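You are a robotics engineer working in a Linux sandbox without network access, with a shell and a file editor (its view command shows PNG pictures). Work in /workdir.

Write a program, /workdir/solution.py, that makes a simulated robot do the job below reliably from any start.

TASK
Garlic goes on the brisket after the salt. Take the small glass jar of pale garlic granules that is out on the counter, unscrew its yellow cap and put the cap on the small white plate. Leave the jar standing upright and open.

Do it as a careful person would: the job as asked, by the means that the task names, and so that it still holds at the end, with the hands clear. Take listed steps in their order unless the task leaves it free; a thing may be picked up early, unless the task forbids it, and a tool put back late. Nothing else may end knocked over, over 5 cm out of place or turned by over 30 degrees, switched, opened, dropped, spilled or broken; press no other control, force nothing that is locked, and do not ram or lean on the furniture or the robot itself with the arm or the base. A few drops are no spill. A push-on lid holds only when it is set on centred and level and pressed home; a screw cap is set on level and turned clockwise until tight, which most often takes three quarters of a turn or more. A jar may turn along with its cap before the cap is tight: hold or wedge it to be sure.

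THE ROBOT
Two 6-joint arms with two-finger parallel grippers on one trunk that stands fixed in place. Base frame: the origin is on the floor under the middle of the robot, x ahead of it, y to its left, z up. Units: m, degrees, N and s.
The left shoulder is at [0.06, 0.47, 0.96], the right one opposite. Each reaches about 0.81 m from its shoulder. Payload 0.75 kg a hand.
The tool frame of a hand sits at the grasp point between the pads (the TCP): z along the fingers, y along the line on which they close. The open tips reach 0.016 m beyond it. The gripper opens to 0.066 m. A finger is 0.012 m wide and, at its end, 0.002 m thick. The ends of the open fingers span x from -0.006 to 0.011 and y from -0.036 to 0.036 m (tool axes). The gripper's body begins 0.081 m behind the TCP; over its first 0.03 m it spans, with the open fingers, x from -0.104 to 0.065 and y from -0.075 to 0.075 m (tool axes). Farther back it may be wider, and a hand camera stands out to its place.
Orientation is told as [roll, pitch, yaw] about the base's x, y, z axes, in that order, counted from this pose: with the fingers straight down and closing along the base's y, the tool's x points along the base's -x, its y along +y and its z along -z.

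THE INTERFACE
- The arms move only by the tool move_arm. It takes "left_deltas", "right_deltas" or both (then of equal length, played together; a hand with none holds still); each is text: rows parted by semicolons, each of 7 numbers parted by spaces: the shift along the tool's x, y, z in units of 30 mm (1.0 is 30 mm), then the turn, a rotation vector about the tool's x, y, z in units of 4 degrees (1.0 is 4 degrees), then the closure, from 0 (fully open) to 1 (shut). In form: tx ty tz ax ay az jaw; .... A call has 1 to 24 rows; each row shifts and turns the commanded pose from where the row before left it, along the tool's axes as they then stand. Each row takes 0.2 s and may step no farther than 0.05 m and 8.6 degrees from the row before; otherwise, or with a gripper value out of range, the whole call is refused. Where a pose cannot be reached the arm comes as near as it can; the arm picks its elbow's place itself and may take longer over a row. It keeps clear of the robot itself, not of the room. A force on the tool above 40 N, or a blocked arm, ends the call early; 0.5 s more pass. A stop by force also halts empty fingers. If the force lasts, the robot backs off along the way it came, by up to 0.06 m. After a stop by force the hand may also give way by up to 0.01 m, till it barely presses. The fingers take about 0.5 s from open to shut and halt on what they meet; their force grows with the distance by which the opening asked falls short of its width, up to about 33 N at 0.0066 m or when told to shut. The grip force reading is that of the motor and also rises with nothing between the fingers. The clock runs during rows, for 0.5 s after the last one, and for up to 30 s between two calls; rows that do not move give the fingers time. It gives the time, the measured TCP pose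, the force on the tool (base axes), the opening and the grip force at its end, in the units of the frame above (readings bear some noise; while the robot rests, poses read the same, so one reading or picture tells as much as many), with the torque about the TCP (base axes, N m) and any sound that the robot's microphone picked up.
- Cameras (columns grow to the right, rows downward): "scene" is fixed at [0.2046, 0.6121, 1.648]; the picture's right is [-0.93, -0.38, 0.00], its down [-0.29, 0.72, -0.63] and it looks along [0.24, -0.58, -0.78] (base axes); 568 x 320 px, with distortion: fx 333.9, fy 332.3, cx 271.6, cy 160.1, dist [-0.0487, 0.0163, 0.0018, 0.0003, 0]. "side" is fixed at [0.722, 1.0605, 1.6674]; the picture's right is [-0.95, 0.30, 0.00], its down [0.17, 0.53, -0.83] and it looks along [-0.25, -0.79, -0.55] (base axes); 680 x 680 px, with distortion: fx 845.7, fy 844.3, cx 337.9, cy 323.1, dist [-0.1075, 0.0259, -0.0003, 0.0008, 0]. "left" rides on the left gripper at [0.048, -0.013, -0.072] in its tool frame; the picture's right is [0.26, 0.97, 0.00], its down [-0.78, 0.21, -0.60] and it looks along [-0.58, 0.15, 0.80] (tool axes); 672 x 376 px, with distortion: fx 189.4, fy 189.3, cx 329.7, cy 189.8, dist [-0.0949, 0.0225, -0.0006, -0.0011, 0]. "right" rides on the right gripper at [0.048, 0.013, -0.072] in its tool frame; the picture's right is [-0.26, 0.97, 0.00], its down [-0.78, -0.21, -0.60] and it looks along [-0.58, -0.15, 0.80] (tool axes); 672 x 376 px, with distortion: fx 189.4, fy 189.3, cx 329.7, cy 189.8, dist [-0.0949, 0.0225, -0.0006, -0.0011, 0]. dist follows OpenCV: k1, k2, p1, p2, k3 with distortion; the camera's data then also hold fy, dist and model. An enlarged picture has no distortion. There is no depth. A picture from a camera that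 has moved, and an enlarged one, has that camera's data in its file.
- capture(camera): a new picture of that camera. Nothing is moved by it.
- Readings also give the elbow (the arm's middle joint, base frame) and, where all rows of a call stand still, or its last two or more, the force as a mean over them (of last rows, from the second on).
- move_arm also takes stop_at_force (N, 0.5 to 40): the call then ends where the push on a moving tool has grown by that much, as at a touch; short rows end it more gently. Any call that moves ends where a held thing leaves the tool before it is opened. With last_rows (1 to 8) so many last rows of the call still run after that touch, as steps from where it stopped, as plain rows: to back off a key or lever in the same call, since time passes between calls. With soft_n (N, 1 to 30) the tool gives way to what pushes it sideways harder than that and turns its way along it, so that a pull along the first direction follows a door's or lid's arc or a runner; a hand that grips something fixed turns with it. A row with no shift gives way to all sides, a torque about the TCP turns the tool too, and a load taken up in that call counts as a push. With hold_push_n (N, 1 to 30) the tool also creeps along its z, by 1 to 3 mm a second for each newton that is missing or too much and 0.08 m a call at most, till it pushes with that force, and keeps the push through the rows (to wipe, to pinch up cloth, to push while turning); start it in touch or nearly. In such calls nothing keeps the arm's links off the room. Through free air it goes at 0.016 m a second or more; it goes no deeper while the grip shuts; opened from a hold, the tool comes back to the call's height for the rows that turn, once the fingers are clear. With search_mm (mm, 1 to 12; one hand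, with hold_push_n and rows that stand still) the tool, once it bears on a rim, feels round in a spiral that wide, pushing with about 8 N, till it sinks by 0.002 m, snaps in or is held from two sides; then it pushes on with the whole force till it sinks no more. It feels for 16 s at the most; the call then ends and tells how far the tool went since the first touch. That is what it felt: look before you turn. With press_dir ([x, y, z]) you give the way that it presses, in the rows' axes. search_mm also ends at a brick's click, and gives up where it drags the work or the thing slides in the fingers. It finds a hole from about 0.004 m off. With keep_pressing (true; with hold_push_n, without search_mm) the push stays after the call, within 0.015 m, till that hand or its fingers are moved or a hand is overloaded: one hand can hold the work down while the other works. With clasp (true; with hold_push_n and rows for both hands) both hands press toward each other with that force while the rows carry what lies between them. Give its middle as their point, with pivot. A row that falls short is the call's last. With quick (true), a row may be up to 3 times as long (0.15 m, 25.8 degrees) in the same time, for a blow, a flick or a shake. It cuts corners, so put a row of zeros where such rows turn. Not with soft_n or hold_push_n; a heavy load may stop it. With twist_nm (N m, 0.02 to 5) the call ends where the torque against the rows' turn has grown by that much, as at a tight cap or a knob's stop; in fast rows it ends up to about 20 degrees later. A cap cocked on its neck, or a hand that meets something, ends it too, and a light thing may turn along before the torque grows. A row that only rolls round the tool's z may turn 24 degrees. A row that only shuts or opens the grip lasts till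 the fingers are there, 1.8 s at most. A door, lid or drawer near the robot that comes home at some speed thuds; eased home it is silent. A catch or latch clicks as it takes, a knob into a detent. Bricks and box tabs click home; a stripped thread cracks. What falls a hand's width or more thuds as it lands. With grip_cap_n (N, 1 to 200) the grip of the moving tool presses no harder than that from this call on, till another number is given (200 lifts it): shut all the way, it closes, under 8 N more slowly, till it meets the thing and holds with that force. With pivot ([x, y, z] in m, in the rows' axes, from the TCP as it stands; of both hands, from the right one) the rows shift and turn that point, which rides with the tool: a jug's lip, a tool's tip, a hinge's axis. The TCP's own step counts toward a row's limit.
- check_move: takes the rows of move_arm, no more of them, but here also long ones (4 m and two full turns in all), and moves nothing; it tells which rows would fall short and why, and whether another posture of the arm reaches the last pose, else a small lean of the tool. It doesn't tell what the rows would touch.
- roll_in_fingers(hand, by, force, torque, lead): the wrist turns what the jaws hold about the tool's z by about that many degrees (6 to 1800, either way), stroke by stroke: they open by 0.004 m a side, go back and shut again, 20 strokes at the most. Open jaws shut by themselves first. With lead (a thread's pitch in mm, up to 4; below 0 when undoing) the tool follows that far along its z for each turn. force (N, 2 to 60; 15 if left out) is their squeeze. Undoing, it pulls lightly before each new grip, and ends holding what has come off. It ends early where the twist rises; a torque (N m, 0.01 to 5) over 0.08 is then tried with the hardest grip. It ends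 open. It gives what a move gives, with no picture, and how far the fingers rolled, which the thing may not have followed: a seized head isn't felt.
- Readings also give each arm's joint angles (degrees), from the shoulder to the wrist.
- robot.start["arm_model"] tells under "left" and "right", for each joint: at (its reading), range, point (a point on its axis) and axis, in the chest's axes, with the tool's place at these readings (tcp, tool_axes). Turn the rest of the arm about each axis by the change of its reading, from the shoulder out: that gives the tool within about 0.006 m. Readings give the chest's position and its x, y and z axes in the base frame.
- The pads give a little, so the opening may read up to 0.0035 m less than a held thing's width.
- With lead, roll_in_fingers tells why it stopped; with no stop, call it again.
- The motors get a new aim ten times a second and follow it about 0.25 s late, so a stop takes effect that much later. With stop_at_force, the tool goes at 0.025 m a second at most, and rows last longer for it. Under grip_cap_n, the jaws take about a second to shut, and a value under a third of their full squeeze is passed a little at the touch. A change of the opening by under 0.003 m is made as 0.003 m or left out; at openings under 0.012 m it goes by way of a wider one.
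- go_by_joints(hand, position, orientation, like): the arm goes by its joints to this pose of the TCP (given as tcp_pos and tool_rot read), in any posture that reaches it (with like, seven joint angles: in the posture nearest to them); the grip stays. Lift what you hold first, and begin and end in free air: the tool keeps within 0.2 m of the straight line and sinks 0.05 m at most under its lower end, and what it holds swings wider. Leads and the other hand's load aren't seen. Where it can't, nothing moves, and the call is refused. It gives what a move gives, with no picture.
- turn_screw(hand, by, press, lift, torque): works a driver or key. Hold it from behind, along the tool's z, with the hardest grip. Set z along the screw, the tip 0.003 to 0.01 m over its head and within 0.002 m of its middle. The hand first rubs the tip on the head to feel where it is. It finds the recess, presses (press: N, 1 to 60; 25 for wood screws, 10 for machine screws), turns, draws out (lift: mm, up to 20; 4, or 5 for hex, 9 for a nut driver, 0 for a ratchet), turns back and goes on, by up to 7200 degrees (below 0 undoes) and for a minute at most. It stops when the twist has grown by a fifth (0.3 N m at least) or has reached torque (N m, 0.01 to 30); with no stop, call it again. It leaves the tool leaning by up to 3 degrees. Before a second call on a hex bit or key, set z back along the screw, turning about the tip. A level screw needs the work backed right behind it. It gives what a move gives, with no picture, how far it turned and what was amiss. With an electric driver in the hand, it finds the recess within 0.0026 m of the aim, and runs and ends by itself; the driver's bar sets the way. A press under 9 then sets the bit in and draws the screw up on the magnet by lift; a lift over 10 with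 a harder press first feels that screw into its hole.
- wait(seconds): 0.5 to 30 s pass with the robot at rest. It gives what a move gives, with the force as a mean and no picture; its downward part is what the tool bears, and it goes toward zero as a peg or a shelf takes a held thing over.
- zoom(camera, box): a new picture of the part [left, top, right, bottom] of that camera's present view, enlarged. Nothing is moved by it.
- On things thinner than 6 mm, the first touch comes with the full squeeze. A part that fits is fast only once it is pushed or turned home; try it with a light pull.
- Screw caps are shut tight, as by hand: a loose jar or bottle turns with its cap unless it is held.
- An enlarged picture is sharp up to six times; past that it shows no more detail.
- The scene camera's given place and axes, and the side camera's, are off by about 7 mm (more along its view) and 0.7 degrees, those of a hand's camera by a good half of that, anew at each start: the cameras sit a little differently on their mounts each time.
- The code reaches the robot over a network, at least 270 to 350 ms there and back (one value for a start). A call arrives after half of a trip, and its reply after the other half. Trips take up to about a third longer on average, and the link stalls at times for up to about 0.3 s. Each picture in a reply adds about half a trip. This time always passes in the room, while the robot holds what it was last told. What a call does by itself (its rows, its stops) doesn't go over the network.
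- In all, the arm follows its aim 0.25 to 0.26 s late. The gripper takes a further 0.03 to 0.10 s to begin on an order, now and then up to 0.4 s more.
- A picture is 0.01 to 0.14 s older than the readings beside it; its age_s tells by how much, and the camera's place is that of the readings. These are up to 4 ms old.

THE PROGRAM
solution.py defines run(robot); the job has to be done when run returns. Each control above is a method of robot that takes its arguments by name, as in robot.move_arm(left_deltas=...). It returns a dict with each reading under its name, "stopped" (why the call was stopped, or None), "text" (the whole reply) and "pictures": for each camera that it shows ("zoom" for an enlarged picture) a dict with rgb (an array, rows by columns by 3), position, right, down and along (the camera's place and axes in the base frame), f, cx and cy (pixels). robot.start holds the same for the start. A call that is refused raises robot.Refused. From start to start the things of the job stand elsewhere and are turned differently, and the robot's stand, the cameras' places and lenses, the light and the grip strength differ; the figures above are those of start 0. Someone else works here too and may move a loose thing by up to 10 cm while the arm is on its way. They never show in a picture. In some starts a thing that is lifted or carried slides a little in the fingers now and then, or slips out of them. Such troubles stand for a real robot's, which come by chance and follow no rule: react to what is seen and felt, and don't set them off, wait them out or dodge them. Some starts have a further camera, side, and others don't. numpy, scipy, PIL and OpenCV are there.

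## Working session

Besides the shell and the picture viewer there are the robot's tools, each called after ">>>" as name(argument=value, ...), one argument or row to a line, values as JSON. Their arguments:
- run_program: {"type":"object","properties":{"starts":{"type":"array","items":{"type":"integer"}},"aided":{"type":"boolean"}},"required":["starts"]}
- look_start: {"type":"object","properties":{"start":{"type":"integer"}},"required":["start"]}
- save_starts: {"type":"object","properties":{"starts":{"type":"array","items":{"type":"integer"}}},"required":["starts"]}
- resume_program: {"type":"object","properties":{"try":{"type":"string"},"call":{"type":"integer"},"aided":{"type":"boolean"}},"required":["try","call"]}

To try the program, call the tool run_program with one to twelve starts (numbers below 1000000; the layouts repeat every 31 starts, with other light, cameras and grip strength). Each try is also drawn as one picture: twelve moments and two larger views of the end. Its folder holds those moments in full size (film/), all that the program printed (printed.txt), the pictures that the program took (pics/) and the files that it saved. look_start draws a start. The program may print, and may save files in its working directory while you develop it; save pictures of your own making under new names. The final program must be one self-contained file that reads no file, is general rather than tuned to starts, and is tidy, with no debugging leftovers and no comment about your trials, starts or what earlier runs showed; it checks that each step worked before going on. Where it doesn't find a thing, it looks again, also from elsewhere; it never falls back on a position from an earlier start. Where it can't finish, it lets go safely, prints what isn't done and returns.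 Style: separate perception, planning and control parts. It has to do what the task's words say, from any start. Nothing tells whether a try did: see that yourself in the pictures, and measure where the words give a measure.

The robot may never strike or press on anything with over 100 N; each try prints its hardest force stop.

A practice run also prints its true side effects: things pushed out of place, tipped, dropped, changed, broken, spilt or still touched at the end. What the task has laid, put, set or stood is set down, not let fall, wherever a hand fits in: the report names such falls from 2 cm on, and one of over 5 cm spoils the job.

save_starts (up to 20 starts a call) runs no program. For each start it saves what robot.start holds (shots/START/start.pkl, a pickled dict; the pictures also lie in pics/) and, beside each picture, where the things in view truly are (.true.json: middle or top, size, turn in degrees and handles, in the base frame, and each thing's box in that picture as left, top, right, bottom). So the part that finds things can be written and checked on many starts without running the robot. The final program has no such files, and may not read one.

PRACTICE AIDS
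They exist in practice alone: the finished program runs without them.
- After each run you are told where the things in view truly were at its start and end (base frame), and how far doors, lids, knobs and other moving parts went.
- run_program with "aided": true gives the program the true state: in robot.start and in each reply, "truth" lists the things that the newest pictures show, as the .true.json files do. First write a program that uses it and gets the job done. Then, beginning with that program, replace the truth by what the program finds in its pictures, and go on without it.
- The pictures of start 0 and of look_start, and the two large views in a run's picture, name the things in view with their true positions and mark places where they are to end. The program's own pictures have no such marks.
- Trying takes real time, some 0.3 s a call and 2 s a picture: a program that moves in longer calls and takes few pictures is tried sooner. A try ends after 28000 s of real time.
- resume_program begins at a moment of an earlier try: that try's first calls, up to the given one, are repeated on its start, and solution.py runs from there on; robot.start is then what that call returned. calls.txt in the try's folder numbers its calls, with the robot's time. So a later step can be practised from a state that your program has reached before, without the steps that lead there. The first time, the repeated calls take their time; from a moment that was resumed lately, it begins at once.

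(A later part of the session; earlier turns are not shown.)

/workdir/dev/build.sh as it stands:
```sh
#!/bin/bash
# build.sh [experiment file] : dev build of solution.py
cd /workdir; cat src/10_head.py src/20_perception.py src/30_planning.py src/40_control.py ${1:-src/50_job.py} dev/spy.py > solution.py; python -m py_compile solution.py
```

```bash
cd /workdir && cat src/50_job.py; cat dev/spy.py dev/brief.sh
```

```text
# ------------------------------------------------------------------------------------
# The job
# ------------------------------------------------------------------------------------

# The right hand's way to the jar: how far short of the grip, how far over it, and how far
# from its expected place the jar may show there.
APPROACH_STAGES = ((0.13, 0.09, 0.065), (0.08, 0.02, 0.04), (0.04, 0.0, 0.023), (0.0, 0.0, 0.018))
PASSING_HEIGHT = 1.10   # with its TCP this high, the right hand passes over the jar
HOLDER_REST = np.array([0.38, -0.30, 1.07])     # where an imagined jar would be in its grip
CARRY_HEIGHT = 0.012    # just clear of the counter
STROKE = 64.0           # a wider swing of the left hand would meet the right one
THREAD = 270.0          # a cap takes at least this much turning
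PLATE_SWING = 40.0      # turns the left hand's back away from the jar
ON_PLATE = 0.065        # this near to its middle, a cap lies well within the plate's rim
ROUNDS = 12


class Job:
    """The steps of the job and what is known of its state. The right arm is the holder,
    the left one the opener."""

    def __init__(self, robot):
        self.rig = Rig(robot)
        self.holder, self.opener = Arm(self.rig, "right"), Arm(self.rig, "left")
        self.held = None            # the jar's cap, or its place, in the holder's axes
        self.upright = UP           # the true vertical in the holder's readings
        self.sightings = {}         # the jar's foot as each camera saw it before it was taken
        self.jar = None             # the jar's foot as the opener has seen it
        self.plate = None
        self.turned = 0.0
        self.jar_open = False
        self.jar_upright = True
        self.cap_in_hand = False
        self.cap_on_plate = False

    # Looking

    def park_opener(self, lookout=LOOKOUTS[0]):
        self.opener.settle(lookout_pose(lookout), 0.02)

    def search(self, find, what):
        """What each camera finds, from the first lookout at which any finds something."""
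        for lookout in LOOKOUTS:
            self.park_opener(lookout)
            if lookout.by_hand:
                views = [self.holder.view(), self.opener.view()]
            else:
                views = self.rig.fixed_views()
            results = {view.camera: find(view) for view in views}
            note('SEARCH', what, lookout.place, results)  #DBG
            found = {camera: result for camera, result in results.items() if result is not None}
            if found:
                self.park_opener()
                return found
        raise Setback(f"{what} could not be found")

    def search_plate(self):
        self.plate = max(self.search(find_plate, "the plate").values(), key=lambda found: found[1])[0]

    def sight_plate(self, view):
        """Updates the plate's place; tells whether the view showed it."""
        found = find_plate(view)
        keep('plate', view, self.plate, found, self.opener.pose)  #DBG
        note('plate', self.plate, found, self.opener.gap)  #DBG
        if found is not None:
            self.plate = found[0]
        return found is not None

    # The jar

    def jar_in_hand(self):
        return cap_at(self.holder.pose, self.held)

    def take_jar(self):
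        """Closes in on the jar from the side, looking at each stage, and grips its body."""
        arm = self.holder
        self.sightings = self.search(find_jar, "the jar")
        cap = cap_over(next(iter(self.sightings.values())), self.upright)
        ahead, axes_seen = approach_for(cap.centre), [self.upright]
        first = side_grip(cap, ahead, *APPROACH_STAGES[0][:2])
        if angle_between(arm.pose.axes[:, 2], -UP) < 35:
            arm.move(within_reach("right", Pose(first.place + 0.07 * UP, hand_axes(-UP, ahead))))
        arm.settle(shifted(first, 0.04 * UP), 0.01)
        arm.calibrate()
        for back, up, tolerance in APPROACH_STAGES:
            arm.settle(side_grip(cap, ahead, back, up), 0.004 + 0.04 * back, 0.012 + 0.1 * back)
            seen = arm.follow_cap(cap, tolerance)
            axes_seen.append(seen.axis)
            cap = Cap(seen.centre, unit(np.median(axes_seen, axis=0)))
        arm.settle(side_grip(cap, ahead), 0.003, 0.01)
        self.held, self.upright = cap_in(arm.pose, cap), cap.axis
        arm.set_jaw(SHUT)
        self.check_grip()

    def check_grip(self):
        arm = self.holder
        if not arm.holds():
            raise Setback("the jar is not in the fingers")
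        self.held = cap_in(arm.pose, arm.follow_cap(self.jar_in_hand(), 0.07))
        if not (arm.holds(JAR_RADIUS) and sits_well(self.held)):
            raise Setback("the jar has slid in the fingers")

    def bring_jar(self):
        """Carries the jar to where the left hand can open it, and leans it toward that hand."""
        arm = self.holder
        ground = ground_under(self.jar_in_hand())
        jar = on_counter(ground)
        layouts = self.search(lambda view: read_counter(view, jar, self.sightings), "the plate")
        self.plate, edge, _ = max(layouts.values(), key=lambda layout: layout.trust)
        station = plan_station(jar, self.plate, edge)
        note('layout', ground, self.plate, edge, 'station', station)  #DBG
        if np.linalg.norm(station.foot - jar) > 0.015:
            arm.settle(shifted(arm.pose, CARRY_HEIGHT * UP), 0.005)
            self.check_grip()
            goal = carrying_pose(self.held, ground + station.foot - jar, self.upright, CARRY_HEIGHT)
            arm.move(goal, 0.01)
            self.check_grip()
            arm.touch_down()
        if angle_between(station.axis, UP) > 3:
            self.rest_jar(station.axis)
        self.check_grip()

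    def rest_jar(self, axis):
        """Turns the jar, about its foot, to lie along an axis and rests it on the counter."""
        self.holder.move(carrying_pose(self.held, ground_under(self.jar_in_hand()), axis, 0.003))
        self.holder.touch_down()

    def leave_jar(self):
        """Stands the jar upright if it is held, backs the fingers off it and looks at it."""
        arm = self.holder
        if arm.holds():
            self.rest_jar(self.upright)
        arm.set_jaw(OPEN)
        start, cap = arm.pose, self.jar_in_hand()
        away = -unit(across(start.axes[:, 2], UP))
        for back in (0.02, 0.05):
            arm.move(shifted(start, back * away + 0.2 * back * UP), 0.01)
        self.held = None
        if self.turned:
            self.jar_open = arm.find_cap(cap, 0.04) is None
            self.jar_upright = jar_stands(arm.jar_view(cap), cap) or jar_stands(arm.view(), cap)
        arm.shift(0.04 * away + 0.03 * UP)

    def park_holder(self):
        arm = self.holder
        if arm.pose.place[2] < PASSING_HEIGHT - 0.02:
            arm.shift((PASSING_HEIGHT - arm.pose.place[2]) * UP)
            arm.move(side_grip(cap_over(HOLDER_REST), approach_for(HOLDER_REST)))

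    # The cap

    def unscrew(self):
        """Comes down on the cap and turns it, gripping anew for each stroke, till it lifts."""
        arm = self.opener
        cap, back = self.jar_in_hand(), -self.holder.pose.axes[:, 2]
        arm.calibrate()
        arm.settle(shifted(top_grip(cap, back, HOVER + 0.05), 0.08 * inward(cap.centre)), 0.01)
        arm.calibrate()
        first = arm.follow_cap(cap, 0.08)
        arm.settle(top_grip(first, back, HOVER + 0.005), 0.005)
        cap = arm.follow_cap(first, 0.03)
        axis = unit(first.axis + cap.axis)
        back = turn(axis, -STROKE / 2) @ back
        self.jar = on_counter(foot_of(Cap(cap.centre, axis)))
        for _ in range(9):
            arm.set_jaw(AJAR)
            arm.settle(top_grip(Cap(cap.centre, axis), back), 0.005, 0.01)
            cap = arm.follow_cap(Cap(cap.centre, axis), 0.02)
            arm.settle(top_grip(Cap(cap.centre, axis), back), 0.003, 0.01)
            self.stroke()
            if self.turned > THREAD and self.cap_lifts(axis):
                return
        raise Setback("the cap does not come off")

    def stroke(self):
        """Grips the cap and turns it counter-clockwise."""
        arm = self.opener
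        arm.set_jaw(SHUT)
        note('GRIP', arm.gap, self.holder.gap, self.holder.pose.place)  #DBG
        if not arm.holds(CAP_RADIUS):
            raise Setback("the fingers missed the cap")
        start = arm.pose
        middle, axis = start.place + start.axes @ CAP_IN_HAND, -start.axes[:, 2]
        stopped = arm.move(shifted(turned(start, turn(axis, STROKE), middle), 0.001 * axis))
        self.turned += angle_between(start.axes[:, 0], arm.pose.axes[:, 0])
        if stopped or not (arm.holds(CAP_RADIUS) and self.holder.holds(JAR_RADIUS)):
            raise Setback(f"a stroke went wrong ({stopped or 'a grip was lost'})")

    def cap_lifts(self, axis):
        """Pulls lightly on the cap; if it comes, lifts it clear of the jar's neck."""
        arm = self.opener

        def apart():
            return (arm.pose.place - self.holder.pose.place) @ axis

        before = apart()
        for _ in range(2):
            stopped = arm.shift(0.008 * axis)
            note('PULL', apart() - before, self.holder.pose.place, arm.gap)  #DBG
            if stopped or not arm.holds():
                break
            if apart() - before > 0.006:
                self.jar_open = self.cap_in_hand = True
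                self.carry_cap(shifted(arm.pose, (HOVER + before - apart()) * axis), 0.005, 0.01)
                way = 0.05 * unit(across(self.plate - arm.pose.place, UP)) + 0.01 * UP
                self.carry_cap(within_reach("left", shifted(arm.pose, way)), 0.02)
                return True
        return False

    def check_cap(self):
        if not self.opener.holds():
            self.cap_in_hand = False
            raise Setback("the cap is not in the fingers")

    def carry_cap(self, goal, within, step=0.03):
        self.opener.move(goal, step)
        self.check_cap()
        self.opener.settle(goal, within, step)
        self.check_cap()

    def bring_cap(self):
        """Carries the cap over the plate, till two looks in a row agree on where that is."""
        for up in (0.1, 0.05, 0.05, 0.05):
            plate = self.plate
            self.carry_cap(viewing_pose(spot_on(plate), PLATE_SWING, up), 0.01)
            if not self.sight_plate(self.opener.view()):
                self.search_plate()
            elif up < 0.1 and np.linalg.norm(self.plate - plate) < 0.03:
                return
        raise Setback("the plate could not be made out")

    def lay_cap(self):
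        arm = self.opener
        self.carry_cap(low_grip(spot_on(self.plate), PLATE_SWING, 0.02), 0.005, 0.015)
        arm.touch_down()
        note('DOWN', arm.pose.place, arm.gap)  #DBG
        self.check_cap()
        self.cap_in_hand = False
        arm.set_jaw(AJAR)

    def look_at_loose_cap(self, cap, within):
        view = self.opener.view()
        seen = find_loose_cap(view, cap, within)
        keep('loose', view, cap, seen, self.opener.pose)  #DBG
        note('LOOSE', cap, seen, self.jar)  #DBG
        if seen is None:
            raise Setback("the left hand's camera lost the cap")
        return seen

    def locate_cap(self):
        """Where the cap lies that was let go: looks on the plate first, then everywhere."""
        arm = self.opener
        arm.settle(viewing_pose(spot_on(self.plate), PLATE_SWING, 0.12), 0.02)
        view = arm.view()
        if not self.sight_plate(view):
            self.search_plate()
            raise Setback("the plate is not where it was")
        cap = find_loose_cap(view, self.plate, PLATE_RADIUS)
        note('FINAL', None if cap is None else cap - self.plate)  #DBG
        if cap is None:
            found = self.search(lambda view: find_loose_cap(view, self.jar, 0.45), "the cap")
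            cap = next(iter(found.values()))
            arm.settle(viewing_pose(cap, 0.0, 0.15), 0.01)
            cap = self.look_at_loose_cap(cap, 0.08)
        return cap

    def fetch_cap(self, cap):
        """Picks the cap up from where it has come to lie."""
        arm = self.opener
        for back in (0.12, 0.04, 0.0):
            grip = picking_grip(surface_at(cap, self.plate), self.jar)
            if grip is None:
                raise Setback("the left hand can't get at the cap")
            arm.settle(within_reach("left", drawn_back(grip, back)), 0.005, 0.01 + 0.15 * back)
            if back:
                cap = self.look_at_loose_cap(cap, 0.025 + 0.3 * back)
        arm.set_jaw(SHUT)
        self.cap_in_hand = True
        self.check_cap()
        self.carry_cap(within_reach("left", drawn_back(arm.pose, 0.12)), 0.01)

    def withdraw_opener(self):
        """Draws the left hand back along its fingers, then toward its shoulder. It lets go
        of a cap that is still on the jar."""
        arm = self.opener
        if arm.jaw == SHUT and not self.cap_in_hand:
            arm.set_jaw(AJAR)
        if arm.pose.place[2] < COUNTER_Z + CAP_HEIGHT + 0.06:
            arm.move(within_reach("left", drawn_back(arm.pose, HOVER)), 0.01)
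            away = 0.07 * inward(arm.pose.place) + 0.06 * UP
            arm.move(within_reach("left", shifted(arm.pose, away)))
        if arm.jaw == AJAR:
            arm.set_jaw(OPEN)

    # The whole

    def clear_hands(self):
        self.withdraw_opener()
        if self.held is not None:
            self.leave_jar()
        self.park_holder()

    def advance(self):
        """Goes on with the job from whatever state it is in."""
        self.clear_hands()
        if not self.jar_open:
            self.take_jar()
            self.bring_jar()
            self.unscrew()
        elif not self.cap_in_hand:
            cap = self.locate_cap()
            self.cap_on_plate = np.linalg.norm(cap - self.plate) < ON_PLATE
            if self.cap_on_plate:
                return
            self.fetch_cap(cap)
        self.bring_cap()
        self.lay_cap()

    def finish(self):
        """Sets down whatever is still held and takes both hands away."""
        self.clear_hands()
        if self.cap_in_hand:
            self.lay_cap()
            self.withdraw_opener()
        self.park_opener()

    def shortfalls(self):
        checks = ((self.jar_open, "the jar is not open"),
                  (self.jar_upright, "the jar was not seen standing upright"),
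                  (self.cap_on_plate, "the cap was not seen on the plate"))
        return [text for passed, text in checks if not passed]


def attempt(step):
    try:
        step()
    except Setback as setback:
        print("Setback:", setback)
        note('SETBACK', setback)  #DBG


def run(robot):
    job = Job(robot)
    for _ in range(ROUNDS):
        attempt(job.advance)
        if job.cap_on_plate:
            break
    attempt(job.finish)
    if job.shortfalls():
        print("Not done:", "; ".join(job.shortfalls()))
    else:
        print("Done: the jar stands open and its cap lies on the plate.")


import pickle as _pickle, time as _time
np.set_printoptions(suppress=True, precision=4, linewidth=200)
_LOG = []; _CALLS = []
def note(*a):
    with open('log.txt', 'a') as f: print(*a, file=f)
def keep(tag, *things):
    _LOG.append((tag, things))
def rv(R): return np.degrees(Rotation.from_matrix(R).as_rotvec()).round(1)
class _Spy:
    def __init__(s, robot):
        s.r = robot; s.start = robot.start; s.Refused = robot.Refused; s.n = 0; s.truth = None
    def __getattr__(s, name):
        def f(**k):
            r = getattr(s.r, name)(**k); s.n += 1
            if 'truth' in r and r.get('pictures'):
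                s.truth = {t['name']: t for t in r['truth']}
                note('   truth', {n: (t['centre'], t['tilt'], t['yaw']) for n, t in s.truth.items() if n in ('lid', 'spice jar', 'side plate')})
            if name != 'check_move' and 't' in r: _CALLS.append((name, k, {a: b for a, b in r.items() if a not in ('pictures', 'text', 'truth')}))
            hs = [h for h in ('left', 'right') if h + '_deltas' in k or k.get('hand') == h]
            ks = {a: (len(b.split(';')) if 'deltas' in a else b) for a, b in k.items()}
            line = '#%d %s %s t=%s' % (s.n, name, ks, r.get('t'))
            if name == 'check_move' or name == 'roll_in_fingers': line += ' ' + r['text'][:900].replace('\n', ' | ')
            if name != 'check_move':
              for h in hs:
                line += '\n      %s %s %s F%s T%s gap %s %s q%s' % (h[0], r[h + '_tcp_pos'], r[h + '_tool_rot'], r[h + '_force'], r[h + '_wrist_torque'], r[h + '_finger_gap'], r[h + '_finger_force'], [round(q) for q in r[h + '_joint angles']])
            if r.get('stopped'): line += ' STOPPED ' + str(r['stopped'])
            if 'sound' in r: line += ' SOUND ' + str(r['sound'])
            note(line)
            return r
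        return f
_run = run
def run(robot):
    try:
        _run(_Spy(robot))
    except Exception:
        import traceback; note(traceback.format_exc()); print(traceback.format_exc()[-600:])
    finally:
        _pickle.dump(({a: b for a, b in robot.start.items() if a != 'pictures'}, _CALLS), open('calls.pkl', 'wb'))
        if _LOG:
            def plain(x):
                if isinstance(x, View): return {'View': {k: (v.astype('uint8') if k == 'rgb' else v) for k, v in x.__dict__.items()}}
                if isinstance(x, (tuple, list)): return [plain(y) for y in x]
                return x
            _pickle.dump([(t, plain(x)) for t, x in _LOG], open('kept.pkl', 'wb'))
#!/bin/bash
for d in "$@"; do echo "== $d"; grep -E "^(seen|SETBACK|FINAL|MOUNT|LOOSE|MOVED|GRIP|PULL|DOWN|plate|layout|Trace|[A-Z][a-zA-Z]*Error)|STOPPED|SOUND" $d/log.txt | sed -E 's/array|np.float64//g; s/([0-9]\.[0-9]{3})[0-9]+/\1/g; s/ +/ /g' | cut -c1-${W:-230}; done
```

```bash
cd /workdir && dev/build.sh && wc -l solution.py
```

```text
1346 solution.py
```

>>> run_program(
  starts=[124,125,128,129,130,135,136,137,138,139,140,141],
)

```text
start 124: the program ran to its end; ended at 166 s after 104 calls; force stops 0; side effects: none; picture: runs/018_start124/film.png
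truly, at the start (base frame, m): spice jar middle [0.526, 0.032, 0.96], turned -147.0 degrees; side plate middle [0.492, 0.312, 0.92], turned -8.0 degrees; lid middle [0.526, 0.032, 1.004], turned -147.0 degrees
truly, at the end (base frame, m): spice jar middle [0.438, 0.129, 0.96], turned -132.0 degrees; side plate middle [0.492, 0.312, 0.92], turned -8.0 degrees; paper towel on the roll middle [0.689, -0.383, 1.067], its own corners [[0.756, -0.399, 0.93], [0.757, -0.398, 1.201], [0.698, -0.315, 1.204], [0.703, -0.314, 0.933]], 3% lying open; lid middle [0.495, 0.312, 0.925], turned -42.0 degrees; paper towel on the roll middle [0.709, -0.343, 1.066], its own corners [[0.633, -0.379, 0.93], [0.613, -0.358, 1.2], [0.757, -0.398, 1.201], [0.757, -0.399, 0.93]], 5% lying open; roll of paper towels middle [0.708, -0.37, 1.069], turned -90.0 degrees; wooden towel holder middle [0.708, -0.37, 1.089], turned -65.0 degrees; pepper lid middle [0.752, -0.166, 1.039], turned -125.0 degrees; jar of black pepper middle [0.752, -0.166, 0.977], turned -125.0 degrees
truly, parts that move: tap lever turns from 0 (shut) to 40 (open) degrees: -0 at the start, -0 to -0 on the way, -0 at the end; mixer tap spout turns from 0 (shut) to 60 (open) degrees: 0 at the start, 0 to 0 on the way, 0 at the end
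Done: the jar stands open and its cap lies on the plate.

start 125: the program ran to its end; ended at 163 s after 103 calls; force stops 0; side effects: none; picture: runs/018_start125/film.png
truly, at the start (base frame, m): spice jar middle [0.478, 0.038, 0.96], turned 61.0 degrees; side plate middle [0.473, 0.223, 0.92], turned -108.0 degrees; lid middle [0.478, 0.038, 1.004], turned 61.0 degrees; pepper lid middle [0.702, -0.166, 1.039], turned -125.0 degrees
truly, at the end (base frame, m): spice jar middle [0.361, 0.086, 0.96], turned 77.0 degrees; side plate middle [0.473, 0.223, 0.92], turned -108.0 degrees; paper towel on the roll middle [0.639, -0.383, 1.067], its own corners [[0.706, -0.399, 0.93], [0.707, -0.398, 1.201], [0.648, -0.315, 1.204], [0.653, -0.314, 0.933]], 3% lying open; paper towel on the roll middle [0.659, -0.343, 1.066], its own corners [[0.583, -0.379, 0.93], [0.563, -0.358, 1.2], [0.707, -0.398, 1.201], [0.707, -0.399, 0.93]], 5% lying open; roll of paper towels middle [0.658, -0.37, 1.069], turned -90.0 degrees; wooden towel holder middle [0.658, -0.37, 1.089], turned -65.0 degrees; pepper lid middle [0.702, -0.166, 1.039], turned -125.0 degrees; lid middle [0.482, 0.227, 0.925], turned 148.0 degrees; jar of black pepper middle [0.702, -0.166, 0.977], turned -125.0 degrees; cap of the dish soap middle [0.622, 0.68, 1.117], turned 80.0 degrees; tap lever middle [0.64, 0.58, 0.98], turned to -0.0 degrees (shut 0.0, open 40.0); mixer tap spout middle [0.718, 0.52, 1.181], turned to 0.0 degrees (shut 0.0, open 60.0); bottle of dish soap middle [0.622, 0.68, 1.017], turned 80.0 degrees
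truly, parts that move: mixer tap spout turns from 0 (shut) to 60 (open) degrees: 0 at the start, 0 to 0 on the way, 0 at the end; tap lever turns from 0 (shut) to 40 (open) degrees: -0 at the start, -0 to -0 on the way, -0 at the end
Done: the jar stands open and its cap lies on the plate.

start 128: the program ran to its end; ended at 151 s after 103 calls; force stops 0; side effects: none; picture: runs/018_start128/film.png
truly, at the start (base frame, m): spice jar middle [0.376, 0.062, 0.96], turned 48.0 degrees; side plate middle [0.47, 0.228, 0.92], turned -91.0 degrees; lid middle [0.376, 0.062, 1.004], turned 48.0 degrees; pepper lid middle [0.702, -0.166, 1.039], turned -125.0 degrees
truly, at the end (base frame, m): spice jar middle [0.359, 0.097, 0.96], turned 54.0 degrees; side plate middle [0.47, 0.228, 0.92], turned -91.0 degrees; paper towel on the roll middle [0.639, -0.383, 1.067], its own corners [[0.706, -0.399, 0.93], [0.707, -0.398, 1.201], [0.648, -0.315, 1.204], [0.653, -0.314, 0.933]], 3% lying open; paper towel on the roll middle [0.659, -0.343, 1.066], its own corners [[0.583, -0.379, 0.93], [0.563, -0.358, 1.2], [0.707, -0.398, 1.201], [0.707, -0.399, 0.93]], 5% lying open; roll of paper towels middle [0.658, -0.37, 1.069], turned -90.0 degrees; wooden towel holder middle [0.658, -0.37, 1.089], turned -65.0 degrees; lid middle [0.473, 0.232, 0.925], turned 138.0 degrees; pepper lid middle [0.702, -0.166, 1.039], turned -125.0 degrees; jar of black pepper middle [0.702, -0.166, 0.977], turned -125.0 degrees; cap of the dish soap middle [0.622, 0.68, 1.117], turned 80.0 degrees; tap lever middle [0.64, 0.58, 0.98], turned to -0.0 degrees (shut 0.0, open 40.0); mixer tap spout middle [0.718, 0.52, 1.181], turned to 0.0 degrees (shut 0.0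, open 60.0); bottle of dish soap middle [0.622, 0.68, 1.017], turned 80.0 degrees
truly, parts that move: tap lever turns from 0 (shut) to 40 (open) degrees: -0 at the start, -0 to -0 on the way, -0 at the end; mixer tap spout turns from 0 (shut) to 60 (open) degrees: 0 at the start, 0 to 0 on the way, 0 at the end
Done: the jar stands open and its cap lies on the plate.

start 129: the program ran to its end; ended at 169 s after 108 calls; force stops 0; side effects: none; picture: runs/018_start129/film.png
truly, at the start (base frame, m): spice jar middle [0.391, -0.093, 0.96], turned -34.0 degrees; side plate middle [0.389, 0.172, 0.92], turned 12.0 degrees; lid middle [0.391, -0.093, 1.004], turned -34.0 degrees; paper towel on the roll middle [0.639, -0.383, 1.067], its own corners [[0.706, -0.399, 0.93], [0.707, -0.398, 1.201], [0.648, -0.315, 1.204], [0.653, -0.314, 0.933]], 3% lying open; paper towel on the roll middle [0.659, -0.342, 1.066], its own corners [[0.583, -0.379, 0.93], [0.563, -0.358, 1.2], [0.707, -0.398, 1.201], [0.707, -0.398, 0.93]], 5% lying open; roll of paper towels middle [0.658, -0.37, 1.069], turned -90.0 degrees; wooden towel holder middle [0.658, -0.37, 1.089], turned -65.0 degrees; pepper lid middle [0.703, -0.166, 1.039], turned -125.0 degrees; jar of black pepper middle [0.703, -0.166, 0.977], turned -125.0 degrees
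truly, at the end (base frame, m): spice jar middle [0.365, 0.011, 0.96], turned -18.0 degrees; side plate middle [0.389, 0.172, 0.92], turned 12.0 degrees; paper towel on the roll middle [0.639, -0.383, 1.067], its own corners [[0.706, -0.399, 0.93], [0.707, -0.398, 1.201], [0.648, -0.315, 1.204], [0.653, -0.314, 0.933]], 3% lying open; paper towel on the roll middle [0.659, -0.342, 1.066], its own corners [[0.583, -0.379, 0.93], [0.563, -0.358, 1.2], [0.707, -0.398, 1.201], [0.707, -0.398, 0.93]], 5% lying open; roll of paper towels middle [0.658, -0.37, 1.069], turned -90.0 degrees; wooden towel holder middle [0.658, -0.37, 1.089], turned -65.0 degrees; pepper lid middle [0.703, -0.166, 1.039], turned -125.0 degrees; lid middle [0.399, 0.169, 0.925], turned 44.0 degrees; jar of black pepper middle [0.703, -0.166, 0.977], turned -125.0 degrees; cap of the dish soap middle [0.622, 0.68, 1.117], turned 80.0 degrees; tap lever middle [0.64, 0.58, 0.98], turned to -0.0 degrees (shut 0.0, open 40.0); mixer tap spout middle [0.718, 0.52, 1.181], turned to 0.0 degrees (shut 0.0, open 60.0); bottle of dish soap middle [0.622, 0.68, 1.017], turned 80.0 degrees
truly, parts that move: tap lever turns from 0 (shut) to 40 (open) degrees: -0 at the start, -0 to -0 on the way, -0 at the end; mixer tap spout turns from 0 (shut) to 60 (open) degrees: 0 at the start, 0 to 0 on the way, 0 at the end
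Done: the jar stands open and its cap lies on the plate.

start 130: the program ran to its end; ended at 168 s after 111 calls; force stops 0; side effects: none; picture: runs/018_start130/film.png
truly, at the start (base frame, m): spice jar middle [0.538, -0.124, 0.96], turned 38.0 degrees; side plate middle [0.476, 0.076, 0.92], turned -58.0 degrees; lid middle [0.538, -0.124, 1.004], turned 38.0 degrees; paper towel on the roll middle [0.689, -0.433, 1.067], its own corners [[0.756, -0.449, 0.93], [0.757, -0.448, 1.201], [0.698, -0.365, 1.204], [0.703, -0.364, 0.933]], 3% lying open; paper towel on the roll middle [0.709, -0.392, 1.066], its own corners [[0.633, -0.429, 0.93], [0.613, -0.408, 1.2], [0.757, -0.448, 1.201], [0.757, -0.448, 0.93]], 5% lying open; roll of paper towels middle [0.708, -0.42, 1.069], turned -90.0 degrees; pepper lid middle [0.753, -0.216, 1.039], turned -125.0 degrees; wooden towel holder middle [0.708, -0.42, 1.089], turned -65.0 degrees
truly, at the end (base frame, m): spice jar middle [0.409, -0.069, 0.96], turned 62.0 degrees; side plate middle [0.476, 0.076, 0.92], turned -58.0 degrees; paper towel on the roll middle [0.689, -0.433, 1.067], its own corners [[0.756, -0.449, 0.93], [0.757, -0.448, 1.201], [0.698, -0.365, 1.204], [0.703, -0.364, 0.933]], 3% lying open; paper towel on the roll middle [0.709, -0.392, 1.066], its own corners [[0.633, -0.429, 0.93], [0.613, -0.408, 1.2], [0.757, -0.448, 1.201], [0.757, -0.448, 0.93]], 5% lying open; roll of paper towels middle [0.708, -0.42, 1.069], turned -90.0 degrees; wooden towel holder middle [0.708, -0.42, 1.089], turned -65.0 degrees; pepper lid middle [0.753, -0.216, 1.039], turned -125.0 degrees; jar of black pepper middle [0.753, -0.216, 0.977], turned -125.0 degrees; cap of the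 dish soap middle [0.672, 0.63, 1.117], turned 80.0 degrees; lid middle [0.461, 0.09, 0.925], turned 127.0 degrees; tap lever middle [0.69, 0.53, 0.98], turned to -0.0 degrees (shut 0.0, open 40.0)
truly, parts that move: tap lever turns from 0 (shut) to 40 (open) degrees: -0 at the start, -0 to -0 on the way, -0 at the end
Done: the jar stands open and its cap lies on the plate.

start 135: the program ran to its end; ended at 208 s after 143 calls; force stops 0; side effects: none; picture: runs/018_start135/film.png
truly, at the start (base frame, m): spice jar middle [0.455, -0.206, 0.96], turned 163.0 degrees; side plate middle [0.52, 0.002, 0.92], turned 19.0 degrees; lid middle [0.455, -0.206, 1.004], turned 163.0 degrees; cap of the dish soap middle [0.672, 0.58, 1.117], turned 80.0 degrees; bottle of dish soap middle [0.672, 0.58, 1.017], turned 80.0 degrees; tap lever middle [0.69, 0.48, 0.98], turned to -0.0 degrees (shut 0.0, open 40.0)
truly, at the end (base frame, m): spice jar middle [0.393, -0.084, 0.96], turned 166.0 degrees; side plate middle [0.52, 0.002, 0.92], turned 19.0 degrees; paper towel on the roll middle [0.709, -0.442, 1.066], its own corners [[0.633, -0.479, 0.93], [0.613, -0.458, 1.2], [0.757, -0.498, 1.201], [0.757, -0.498, 0.93]], 5% lying open; paper towel on the roll middle [0.689, -0.483, 1.067], its own corners [[0.756, -0.499, 0.93], [0.757, -0.498, 1.201], [0.698, -0.415, 1.204], [0.703, -0.414, 0.933]], 3% lying open; roll of paper towels middle [0.708, -0.47, 1.069], turned -90.0 degrees; lid middle [0.521, 0.006, 0.925], turned -126.0 degrees; pepper lid middle [0.753, -0.266, 1.039], turned -125.0 degrees; cap of the dish soap middle [0.672, 0.58, 1.117], turned 80.0 degrees; jar of black pepper middle [0.753, -0.266, 0.977],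 turned -125.0 degrees; wooden towel holder middle [0.708, -0.47, 1.089], turned -65.0 degrees; tap lever middle [0.69, 0.48, 0.98], turned to -0.0 degrees (shut 0.0, open 40.0); bottle of dish soap middle [0.672, 0.58, 1.017], turned 80.0 degrees
truly, parts that move: tap lever turns from 0 (shut) to 40 (open) degrees: -0 at the start, -0 to -0 on the way, -0 at the end
Setback: the jar has slid in the fingers
Done: the jar stands open and its cap lies on the plate.

start 136: the program ran to its end; ended at 164 s after 109 calls; force stops 0; side effects: none; picture: runs/018_start136/film.png
truly, at the start (base frame, m): spice jar middle [0.515, -0.178, 0.96], turned -149.0 degrees; side plate middle [0.505, 0.068, 0.92], turned -15.0 degrees; lid middle [0.515, -0.178, 1.004], turned -149.0 degrees; cap of the dish soap middle [0.672, 0.58, 1.117], turned 80.0 degrees; bottle of dish soap middle [0.672, 0.58, 1.017], turned 80.0 degrees; tap lever middle [0.69, 0.48, 0.98], turned to -0.0 degrees (shut 0.0, open 40.0); mixer tap spout middle [0.768, 0.42, 1.181], turned to 0.0 degrees (shut 0.0, open 60.0); sponge middle [0.67, 0.7, 0.927]
truly, at the end (base frame, m): spice jar middle [0.396, -0.027, 0.96], turned -119.0 degrees; side plate middle [0.505, 0.068, 0.92], turned -15.0 degrees; paper towel on the roll middle [0.689, -0.483, 1.067], its own corners [[0.756, -0.499, 0.93], [0.757, -0.498, 1.201], [0.698, -0.415, 1.204], [0.703, -0.414, 0.933]], 3% lying open; paper towel on the roll middle [0.708, -0.443, 1.066], its own corners [[0.633, -0.479, 0.93], [0.613, -0.458, 1.2], [0.757, -0.498, 1.201], [0.757, -0.499, 0.93]], 5% lying open; roll of paper towels middle [0.708, -0.47, 1.069], turned -90.0 degrees; pepper lid middle [0.752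, -0.266, 1.039], turned -125.0 degrees; wooden towel holder middle [0.708, -0.47, 1.089], turned -65.0 degrees; jar of black pepper middle [0.752, -0.266, 0.977], turned -125.0 degrees; cap of the dish soap middle [0.672, 0.58, 1.117], turned 80.0 degrees; tap lever middle [0.69, 0.48, 0.98], turned to -0.0 degrees (shut 0.0, open 40.0); bottle of dish soap middle [0.672, 0.58, 1.017], turned 80.0 degrees; lid middle [0.495, 0.079, 0.925], turned -53.0 degrees
truly, parts that move: tap lever turns from 0 (shut) to 40 (open) degrees: -0 at the start, -0 to -0 on the way, -0 at the end; mixer tap spout turns from 0 (shut) to 60 (open) degrees: 0 at the start, 0 to 0 on the way, 0 at the end
Done: the jar stands open and its cap lies on the plate.

start 137: the program ran to its end; ended at 170 s after 109 calls; force stops 0; side effects: none; picture: runs/018_start137/film.png
truly, at the start (base frame, m): spice jar middle [0.529, -0.072, 0.96], turned -72.0 degrees; side plate middle [0.411, 0.234, 0.92], turned -120.0 degrees; lid middle [0.529, -0.072, 1.004], turned -72.0 degrees; paper towel on the roll middle [0.639, -0.383, 1.067], its own corners [[0.706, -0.399, 0.93], [0.707, -0.398, 1.201], [0.648, -0.315, 1.204], [0.653, -0.314, 0.933]], 3% lying open; paper towel on the roll middle [0.659, -0.343, 1.066], its own corners [[0.583, -0.379, 0.93], [0.563, -0.358, 1.2], [0.707, -0.398, 1.201], [0.707, -0.399, 0.93]], 5% lying open; roll of paper towels middle [0.658, -0.37, 1.069], turned -90.0 degrees; pepper lid middle [0.702, -0.166, 1.039], turned -125.0 degrees; wooden towel holder middle [0.658, -0.37, 1.089], turned -65.0 degrees; jar of black pepper middle [0.702, -0.166, 0.977], turned -125.0 degrees
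truly, at the end (base frame, m): spice jar middle [0.406, 0.062, 0.96], turned -51.0 degrees; side plate middle [0.412, 0.233, 0.92], turned -120.0 degrees; paper towel on the roll middle [0.639, -0.383, 1.067], its own corners [[0.706, -0.399, 0.93], [0.707, -0.398, 1.201], [0.648, -0.315, 1.204], [0.653, -0.314, 0.933]], 3% lying open; paper towel on the roll middle [0.659, -0.343, 1.066], its own corners [[0.583, -0.379, 0.93], [0.563, -0.358, 1.2], [0.707, -0.398, 1.201], [0.707, -0.399, 0.93]], 5% lying open; roll of paper towels middle [0.658, -0.37, 1.069], turned -90.0 degrees; wooden towel holder middle [0.658, -0.37, 1.089], turned -65.0 degrees; lid middle [0.421, 0.231, 0.925], turned 23.0 degrees; pepper lid middle [0.702, -0.166, 1.039], turned -125.0 degrees; jar of black pepper middle [0.702, -0.166, 0.977], turned -125.0 degrees; cap of the dish soap middle [0.622, 0.68, 1.117], turned 80.0 degrees; tap lever middle [0.64, 0.58, 0.98], turned to -0.0 degrees (shut 0.0, open 40.0); mixer tap spout middle [0.718, 0.52, 1.181], turned to 0.0 degrees (shut 0.0, open 60.0); bottle of dish soap middle [0.622, 0.68, 1.017], turned 80.0 degrees
truly, parts that move: tap lever turns from 0 (shut) to 40 (open) degrees: -0 at the start, -0 to -0 on the way, -0 at the end; mixer tap spout turns from 0 (shut) to 60 (open) degrees: 0 at the start, 0 to 0 on the way, 0 at the end
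Done: the jar stands open and its cap lies on the plate.

start 138: the program ran to its end; ended at 238 s after 157 calls; force stops 0; side effects: none; picture: runs/018_start138/film.png
truly, at the start (base frame, m): spice jar middle [0.469, -0.038, 0.96], turned -71.0 degrees; side plate middle [0.439, 0.18, 0.92], turned -97.0 degrees; lid middle [0.469, -0.038, 1.004], turned -71.0 degrees; pepper lid middle [0.702, -0.266, 1.039], turned -125.0 degrees; jar of black pepper middle [0.702, -0.266, 0.977], turned -125.0 degrees; paper towel on the roll middle [0.658, -0.443, 1.066], its own corners [[0.583, -0.479, 0.93], [0.563, -0.458, 1.2], [0.707, -0.498, 1.201], [0.707, -0.499, 0.93]], 5% lying open
truly, at the end (base frame, m): spice jar middle [0.347, 0.055, 0.96], turned -53.0 degrees; side plate middle [0.439, 0.18, 0.92], turned -97.0 degrees; paper towel on the roll middle [0.658, -0.443, 1.066], its own corners [[0.583, -0.479, 0.93], [0.563, -0.458, 1.2], [0.707, -0.498, 1.201], [0.707, -0.499, 0.93]], 5% lying open; paper towel on the roll middle [0.639, -0.483, 1.067], its own corners [[0.706, -0.499, 0.93], [0.707, -0.498, 1.201], [0.648, -0.415, 1.204], [0.653, -0.414, 0.933]], 3% lying open; roll of paper towels middle [0.658, -0.47, 1.069], turned -90.0 degrees; pepper lid middle [0.702, -0.266, 1.039], turned -125.0 degrees; cap of the dish soap middle [0.622, 0.58, 1.117], turned 80.0 degrees; jar of black pepper middle [0.702, -0.266, 0.977], turned -125.0 degrees; wooden towel holder middle [0.658, -0.47, 1.089], turned -65.0 degrees; lid middle [0.444, 0.176, 0.925], turned 26.0 degrees; tap lever middle [0.64, 0.48, 0.98], turned to -0.0 degrees (shut 0.0, open 40.0); bottle of dish soap middle [0.622, 0.58, 1.017], turned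 80.0 degrees; mixer tap spout middle [0.718, 0.42, 1.181], turned to 0.0 degrees (shut 0.0, open 60.0)
truly, parts that move: tap lever turns from 0 (shut) to 40 (open) degrees: -0 at the start, -0 to -0 on the way, -0 at the end; mixer tap spout turns from 0 (shut) to 60 (open) degrees: 0 at the start, 0 to 0 on the way, 0 at the end
Setback: the left hand was held up
Done: the jar stands open and its cap lies on the plate.

start 139: the program ran to its end; ended at 159 s after 101 calls; force stops 0; side effects: none; picture: runs/018_start139/film.png
truly, at the start (base frame, m): spice jar middle [0.512, -0.065, 0.96], turned 125.0 degrees; side plate middle [0.403, 0.202, 0.92], turned -168.0 degrees; lid middle [0.512, -0.065, 1.004], turned 125.0 degrees; paper towel on the roll middle [0.639, -0.383, 1.067], its own corners [[0.706, -0.399, 0.93], [0.707, -0.398, 1.201], [0.648, -0.315, 1.204], [0.653, -0.314, 0.933]], 3% lying open; paper towel on the roll middle [0.659, -0.343, 1.066], its own corners [[0.583, -0.379, 0.93], [0.563, -0.358, 1.2], [0.707, -0.398, 1.201], [0.707, -0.399, 0.93]], 5% lying open; roll of paper towels middle [0.658, -0.37, 1.069], turned -90.0 degrees; pepper lid middle [0.702, -0.166, 1.039], turned -125.0 degrees; wooden towel holder middle [0.658, -0.37, 1.089], turned -65.0 degrees; jar of black pepper middle [0.702, -0.166, 0.977], turned -125.0 degrees
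truly, at the end (base frame, m): spice jar middle [0.368, 0.04, 0.96], turned 143.0 degrees; side plate middle [0.403, 0.202, 0.92], turned -168.0 degrees; paper towel on the roll middle [0.639, -0.383, 1.067], its own corners [[0.706, -0.399, 0.93], [0.707, -0.398, 1.201], [0.648, -0.315, 1.204], [0.653, -0.314, 0.933]], 3% lying open; paper towel on the roll middle [0.659, -0.343, 1.066], its own corners [[0.583, -0.379, 0.93], [0.563, -0.358, 1.2], [0.707, -0.398, 1.201], [0.707, -0.399, 0.93]], 5% lying open; roll of paper towels middle [0.658, -0.37, 1.069], turned -90.0 degrees; wooden towel holder middle [0.658, -0.37, 1.089], turned -65.0 degrees; lid middle [0.403, 0.208, 0.925], turned -143.0 degrees; pepper lid middle [0.702, -0.166, 1.039], turned -125.0 degrees; jar of black pepper middle [0.702, -0.166, 0.977], turned -125.0 degrees; cap of the dish soap middle [0.622, 0.68, 1.117], turned 80.0 degrees; tap lever middle [0.64, 0.58, 0.98], turned to -0.0 degrees (shut 0.0, open 40.0); mixer tap spout middle [0.718, 0.52, 1.181], turned to 0.0 degrees (shut 0.0, open 60.0); bottle of dish soap middle [0.622, 0.68, 1.017], turned 80.0 degrees
truly, parts that move: tap lever turns from 0 (shut) to 40 (open) degrees: -0 at the start, -0 to -0 on the way, -0 at the end; mixer tap spout turns from 0 (shut) to 60 (open) degrees: 0 at the start, 0 to 0 on the way, 0 at the end
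Done: the jar stands open and its cap lies on the plate.

start 140: the program ran to its end; ended at 160 s after 101 calls; force stops 0; side effects: none; picture: runs/018_start140/film.png
truly, at the start (base frame, m): spice jar middle [0.406, -0.143, 0.96], turned -76.0 degrees; side plate middle [0.414, 0.224, 0.92], turned -23.0 degrees; lid middle [0.406, -0.143, 1.004], turned -76.0 degrees; cap of the dish soap middle [0.622, 0.58, 1.117], turned 80.0 degrees; tap lever middle [0.64, 0.48, 0.98], turned to -0.0 degrees (shut 0.0, open 40.0); bottle of dish soap middle [0.622, 0.58, 1.017], turned 80.0 degrees; paper towel on the roll middle [0.639, -0.483, 1.067], its own corners [[0.706, -0.499, 0.93], [0.707, -0.498, 1.201], [0.648, -0.415, 1.204], [0.653, -0.414, 0.933]], 3% lying open; paper towel on the roll middle [0.658, -0.443, 1.066], its own corners [[0.583, -0.479, 0.93], [0.563, -0.458, 1.2], [0.707, -0.498, 1.201], [0.707, -0.499, 0.93]], 5% lying open; roll of paper towels middle [0.658, -0.47, 1.069], turned -90.0 degrees; mixer tap spout middle [0.718, 0.42, 1.181], turned to 0.0 degrees (shut 0.0, open 60.0); wooden towel holder middle [0.658, -0.47, 1.089], turned -65.0 degrees; pepper lid middle [0.702, -0.266, 1.039], turned -125.0 degrees; jar of black pepper middle [0.702, -0.266, 0.977], turned -125.0 degrees; sponge middle [0.62, 0.7, 0.927]
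truly, at the end (base frame, m): spice jar middle [0.362, 0.073, 0.96], turned -52.0 degrees; side plate middle [0.415, 0.224, 0.92], turned -23.0 degrees; paper towel on the roll middle [0.658, -0.443, 1.066], its own corners [[0.583, -0.479, 0.93], [0.563, -0.458, 1.2], [0.707, -0.498, 1.201], [0.707, -0.499, 0.93]], 5% lying open; paper towel on the roll middle [0.639, -0.483, 1.067], its own corners [[0.706, -0.499, 0.93], [0.707, -0.498, 1.201], [0.648, -0.415, 1.204], [0.653, -0.414, 0.933]], 3% lying open; roll of paper towels middle [0.658, -0.47, 1.069], turned -90.0 degrees; lid middle [0.428, 0.237, 0.925], turned 21.0 degrees; pepper lid middle [0.702, -0.266, 1.039], turned -125.0 degrees; jar of black pepper middle [0.702, -0.266, 0.977], turned -125.0 degrees; wooden towel holder middle [0.658, -0.47, 1.089], turned -65.0 degrees; cap of the dish soap middle [0.622, 0.58, 1.117], turned 80.0 degrees; tap lever middle [0.64, 0.48, 0.98], turned to -0.0 degrees (shut 0.0, open 40.0); bottle of dish soap middle [0.622, 0.58, 1.017], turned 80.0 degrees; mixer tap spout middle [0.718, 0.42, 1.181], turned to 0.0 degrees (shut 0.0, open 60.0)
truly, parts that move: tap lever turns from 0 (shut) to 40 (open) degrees: -0 at the start, -0 to -0 on the way, -0 at the end; mixer tap spout turns from 0 (shut) to 60 (open) degrees: 0 at the start, 0 to 0 on the way, 0 at the end
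Done: the jar stands open and its cap lies on the plate.

start 141: the program ran to its end; ended at 160 s after 112 calls; force stops 0; side effects: none; picture: runs/018_start141/film.png
truly, at the start (base frame, m): spice jar middle [0.423, -0.16, 0.96], turned -153.0 degrees; side plate middle [0.446, 0.06, 0.92], turned 94.0 degrees; lid middle [0.423, -0.16, 1.004], turned -153.0 degrees; cap of the dish soap middle [0.672, 0.58, 1.117], turned 80.0 degrees; bottle of dish soap middle [0.672, 0.58, 1.017], turned 80.0 degrees; tap lever middle [0.69, 0.48, 0.98], turned to -0.0 degrees (shut 0.0, open 40.0); mixer tap spout middle [0.768, 0.42, 1.181], turned to 0.0 degrees (shut 0.0, open 60.0); sponge middle [0.67, 0.7, 0.927]; paper towel on the roll middle [0.709, -0.442, 1.066], its own corners [[0.633, -0.479, 0.93], [0.613, -0.458, 1.2], [0.757, -0.498, 1.201], [0.757, -0.498, 0.93]], 5% lying open; paper towel on the roll middle [0.689, -0.483, 1.067], its own corners [[0.756, -0.499, 0.93], [0.757, -0.498, 1.201], [0.698, -0.415, 1.204], [0.703, -0.414, 0.933]], 3% lying open; pepper lid middle [0.753, -0.266, 1.039], turned -125.0 degrees; roll of paper towels middle [0.708, -0.47, 1.069], turned -90.0 degrees
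truly, at the end (base frame, m): spice jar middle [0.412, -0.095, 0.96], turned -143.0 degrees; side plate middle [0.446, 0.06, 0.92], turned 94.0 degrees; paper towel on the roll middle [0.689, -0.483, 1.067], its own corners [[0.756, -0.499, 0.93], [0.757, -0.498, 1.201], [0.698, -0.415, 1.204], [0.703, -0.414, 0.933]], 3% lying open; paper towel on the roll middle [0.709, -0.442, 1.066], its own corners [[0.633, -0.479, 0.93], [0.613, -0.458, 1.2], [0.757, -0.498, 1.201], [0.757, -0.498, 0.93]], 5% lying open; roll of paper towels middle [0.708, -0.47, 1.069], turned -90.0 degrees; pepper lid middle [0.753, -0.266, 1.039], turned -125.0 degrees; cap of the dish soap middle [0.672, 0.58, 1.117], turned 80.0 degrees; jar of black pepper middle [0.753, -0.266, 0.977], turned -125.0 degrees; wooden towel holder middle [0.708, -0.47, 1.089], turned -65.0 degrees; lid middle [0.421, 0.075, 0.925], turned -58.0 degrees; bottle of dish soap middle [0.672, 0.58, 1.017], turned 80.0 degrees; tap lever middle [0.69, 0.48, 0.98], turned to -0.0 degrees (shut 0.0, open 40.0)
truly, parts that move: tap lever turns from 0 (shut) to 40 (open) degrees: -0 at the start, -0 to -0 on the way, -0 at the end; mixer tap spout turns from 0 (shut) to 60 (open) degrees: 0 at the start, 0 to 0 on the way, 0 at the end
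Done: the jar stands open and its cap lies on the plate.
```

```bash
cd /workdir && W=200 dev/brief.sh runs/018_start138; grep -n -B14 -A6 SETBACK runs/018_start138/log.txt | cut -c1-260
```

```text
== runs/018_start138
MOUNT right [3.6 0.9 0.6] 0.065
seen right (([-0.5, 7.4, 2.5]), ([-2.8, 2.8]), ([ 11.4, 6.9, 143.4]))
seen right (([-2.8, 4.6, -1.1]), ([-0.4, 3.7]), ([-43.1, 7.6, 74.2]))
seen right (([-1.3, 0.4, -0.9]), ([-1.7, 3.4]), ([-49.9, -0.1, 31.4]))
seen right (([ 0.9, -0.4, -0.4]), ([-1.7, 3.4]), ([-40.9, -3.3, -7.6]))
seen right (([-0.1, -0.2, -0. ]), ([-1.6, 3.5]), ([-37.8, -0.6, -8.7]))
layout [ 0.473 -0.041 0.908] [0.445 0.180 0.91 ] 0.348 station Station(foot=([0.418, 0.015 , 0.91 ]), axis=([-0.139, 0.176, 0.974]))
seen right (([-0.4, 0.2, 0.5]), ([-1.8, 3.5]), ([-38.3, -0.3, -9. ]))
seen right (([0.9, 1.1, 1.5]), ([-5.3, 3. ]), ([-40.1, 0.1, -8.1]))
seen right (([-0.4, -2.1, -1.7]), ([-3.3, 10.3]), ([-37.8, -1.1, -8.9]))
MOUNT left [-1.9 0.8 6.6] 0.065
MOUNT left [-1.7 0.5 6.8] 0.065
seen left (([ 0.5, -3. , 7.3]), ([0.7, 8.4]), ([15.5, 80.3, 91.5]))
SETBACK the left hand was held up
MOUNT right [ 3.5 0.9 -0.5] 0.065
seen right (([ 1.9, -1.4, 3.8]), ([-2.7, 2.8]), ([ 13.8, -4.9, 141. ]))
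seen right (([0.9, 7. , 1. ]), ([-5.9, 2.1]), ([-45.9, 5. , 78.6]))
seen right (([-5.7, -1.9, -4.1]), ([-2.4, 3.1]), ([-46.9, 0.6, 26.3]))
seen right (([ 0.8, -0.3, -0.9]), ([-2.2, 3. ]), ([-38.6, 0.9, -7.1]))
seen right (([-0.5, -1.7, 1.2]), ([-2.2, 3.2]), ([-39.3, -0.3, -8.7]))
layout [0.424 0.016 0.908] [0.445 0.179 0.91 ] 0.298 station Station(foot=([0.353, 0.05 , 0.91 ]), axis=([-0.02 , 0.028, 0.999]))
seen right (([0.3, 0.1, 2.1]), ([-2.3, 3.1]), ([-41.5, -0.5, -8.9]))
seen right (([-0.3, -0.1, -1.8]), ([-3.1, 3. ]), ([-39.7, -0.3, -8.8]))
seen right (([ 0.8, 0.3, -0.7]), ([-2.9, 2.8]), ([-39.1, -0.5, -7.9]))
MOUNT left [-1.7 0.5 6.8] 0.065
MOUNT left [-1.7 0.5 6.8] 0.065
seen left (([ 1.5, -4.2, 4.8]), ([0.9, 2.5]), ([-5. , 82.9, 78.7]))
seen left (([-2.1, -1. , 0.2]), ([1. , 1.6]), ([ 3. , -1.4, 40.8]))
seen left (([ 0.1, 0.4, -0.5]), ([2.2, 1.6]), ([1.8, 1.2, 9. ]))
GRIP 0.037 0.041 [0.349 0.053 0.963]
seen left (([ 0.3, -0.7, 0.8]), ([3.7, 1.3]), ([ 2.8, -1.2, 9.7]))
GRIP 0.037 0.041 [0.350 0.053 0.963]
seen left (([ 0.7, -1.8, 0.9]), ([3.9, 0.7]), ([ 2.5, -0.4, 8.5]))
GRIP 0.038 0.041 [0.351 0.052 0.963]
seen left (([-1. , -0.8, 0.8]), ([3.2, 0.1]), ([ 1.1, -1.5, 7. ]))
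GRIP 0.037 0.041 [0.349 0.053 0.962]
seen left (([-0.3, 0.3, 0.8]), ([4.8, 0.2]), ([ 3. , -2.4, 7.1]))
GRIP 0.038 0.041 [0.349 0.053 0.962]
PULL 0.006 [0.349 0.052 0.963 ] 0.038
plate [0.445 0.179 0.91 ] (([0.435, 0.176, 0.91 ]), np.float32(0.658)) 0.037
plate [0.435 0.176 0.91 ] (([0.438, 0.176, 0.91 ]), np.float32(0.469)) 0.037
DOWN [0.443 0.174 0.937] 0.037
seen right None
plate [0.438 0.176 0.91 ] (([0.432, 0.176, 0.91 ]), np.float32(0.748)) 0.065
FINAL [ 0.009 -0.002 0. ]
120-#41 capture {'camera': 'left'} t=None
121-MOUNT left [-1.7  0.5  6.8] 0.0659
122-#42 zoom {'camera': 'left', 'box': [337, 46, 478, 186]} t=None
123-      share 0.98
124-seen left (array([ 0.5, -3. ,  7.3]), array([0.7, 8.4]), array([15.5, 80.3, 91.5]))
125-#43 move_arm {'left_deltas': 4} t=58.9
126-      l [0.4091, 0.0459, 1.0603] [7.7, -4.0, -151.3] F[-13.0, 15.6, -8.3] T[-0.21, -0.28, 0.04] gap 0.0659 0.1 q[48, 45, 0, 19, 6, 109, -100]
127-MV left way [ 56. -72. -33.] err [-7.1 11.   6.3] [-0.2 -0.8  0.4]
128-#44 move_arm {'left_deltas': 1} t=59.9
129-      l [0.4093, 0.0455, 1.0619] [8.0, -3.9, -151.3] F[-1.5, 2.2, 2.8] T[0.23, 0.07, -0.03] gap 0.0659 0.1 q[48, 45, 0, 19, 6, 109, -100]
130-MV left way [  7. -11.  -6.] err [-6.9 10.6  7.9] [-0.4 -1.1  0.4]
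131-#45 move_arm {'left_deltas': 1} t=61.2
132-      l [0.3969, 0.0642, 1.077] [8.0, -3.9, -151.4] F[20.3, -23.5, 13.8] T[0.19, 0.26, -0.04] gap 0.0659 0.0 q[48, 35, 0, 35, 6, 103, -101]
133-MV left way [-14.  22.  14.] err [ 1.6 -2.9  0.9] [-0.  -0.  -0.1]
134:SETBACK the left hand was held up
135-#46 move_arm {'right_deltas': 2} t=62.5
136-      r [0.4202, 0.0215, 0.9647] [-16.1, -74.2, 47.0] F[7.0, 16.0, -7.7] T[0.07, -0.19, -0.29] gap 0.0407 29.8 q[64, 29, 0, 97, -116, 36, 127]
137-MV right way [ 2. -7.  1.] err [-0.4  1.5 -2.5] [-0.1  0.8 -0.1]
138-#47 move_arm {'right_deltas': 1} t=63.6
139-      r [0.4207, 0.0203, 0.9648] [-15.8, -74.7, 46.6] F[0.6, -0.6, 7.1] T[-0.01, 0.3, 0.26] gap 0.0407 29.9 q[64, 29, 0, 98, -117, 37, 128]
140-MV right way [ 0.  0. -5.] err [ 0.5 -1.2  5.1] [ 0.4 -0.3 -0.1]
```

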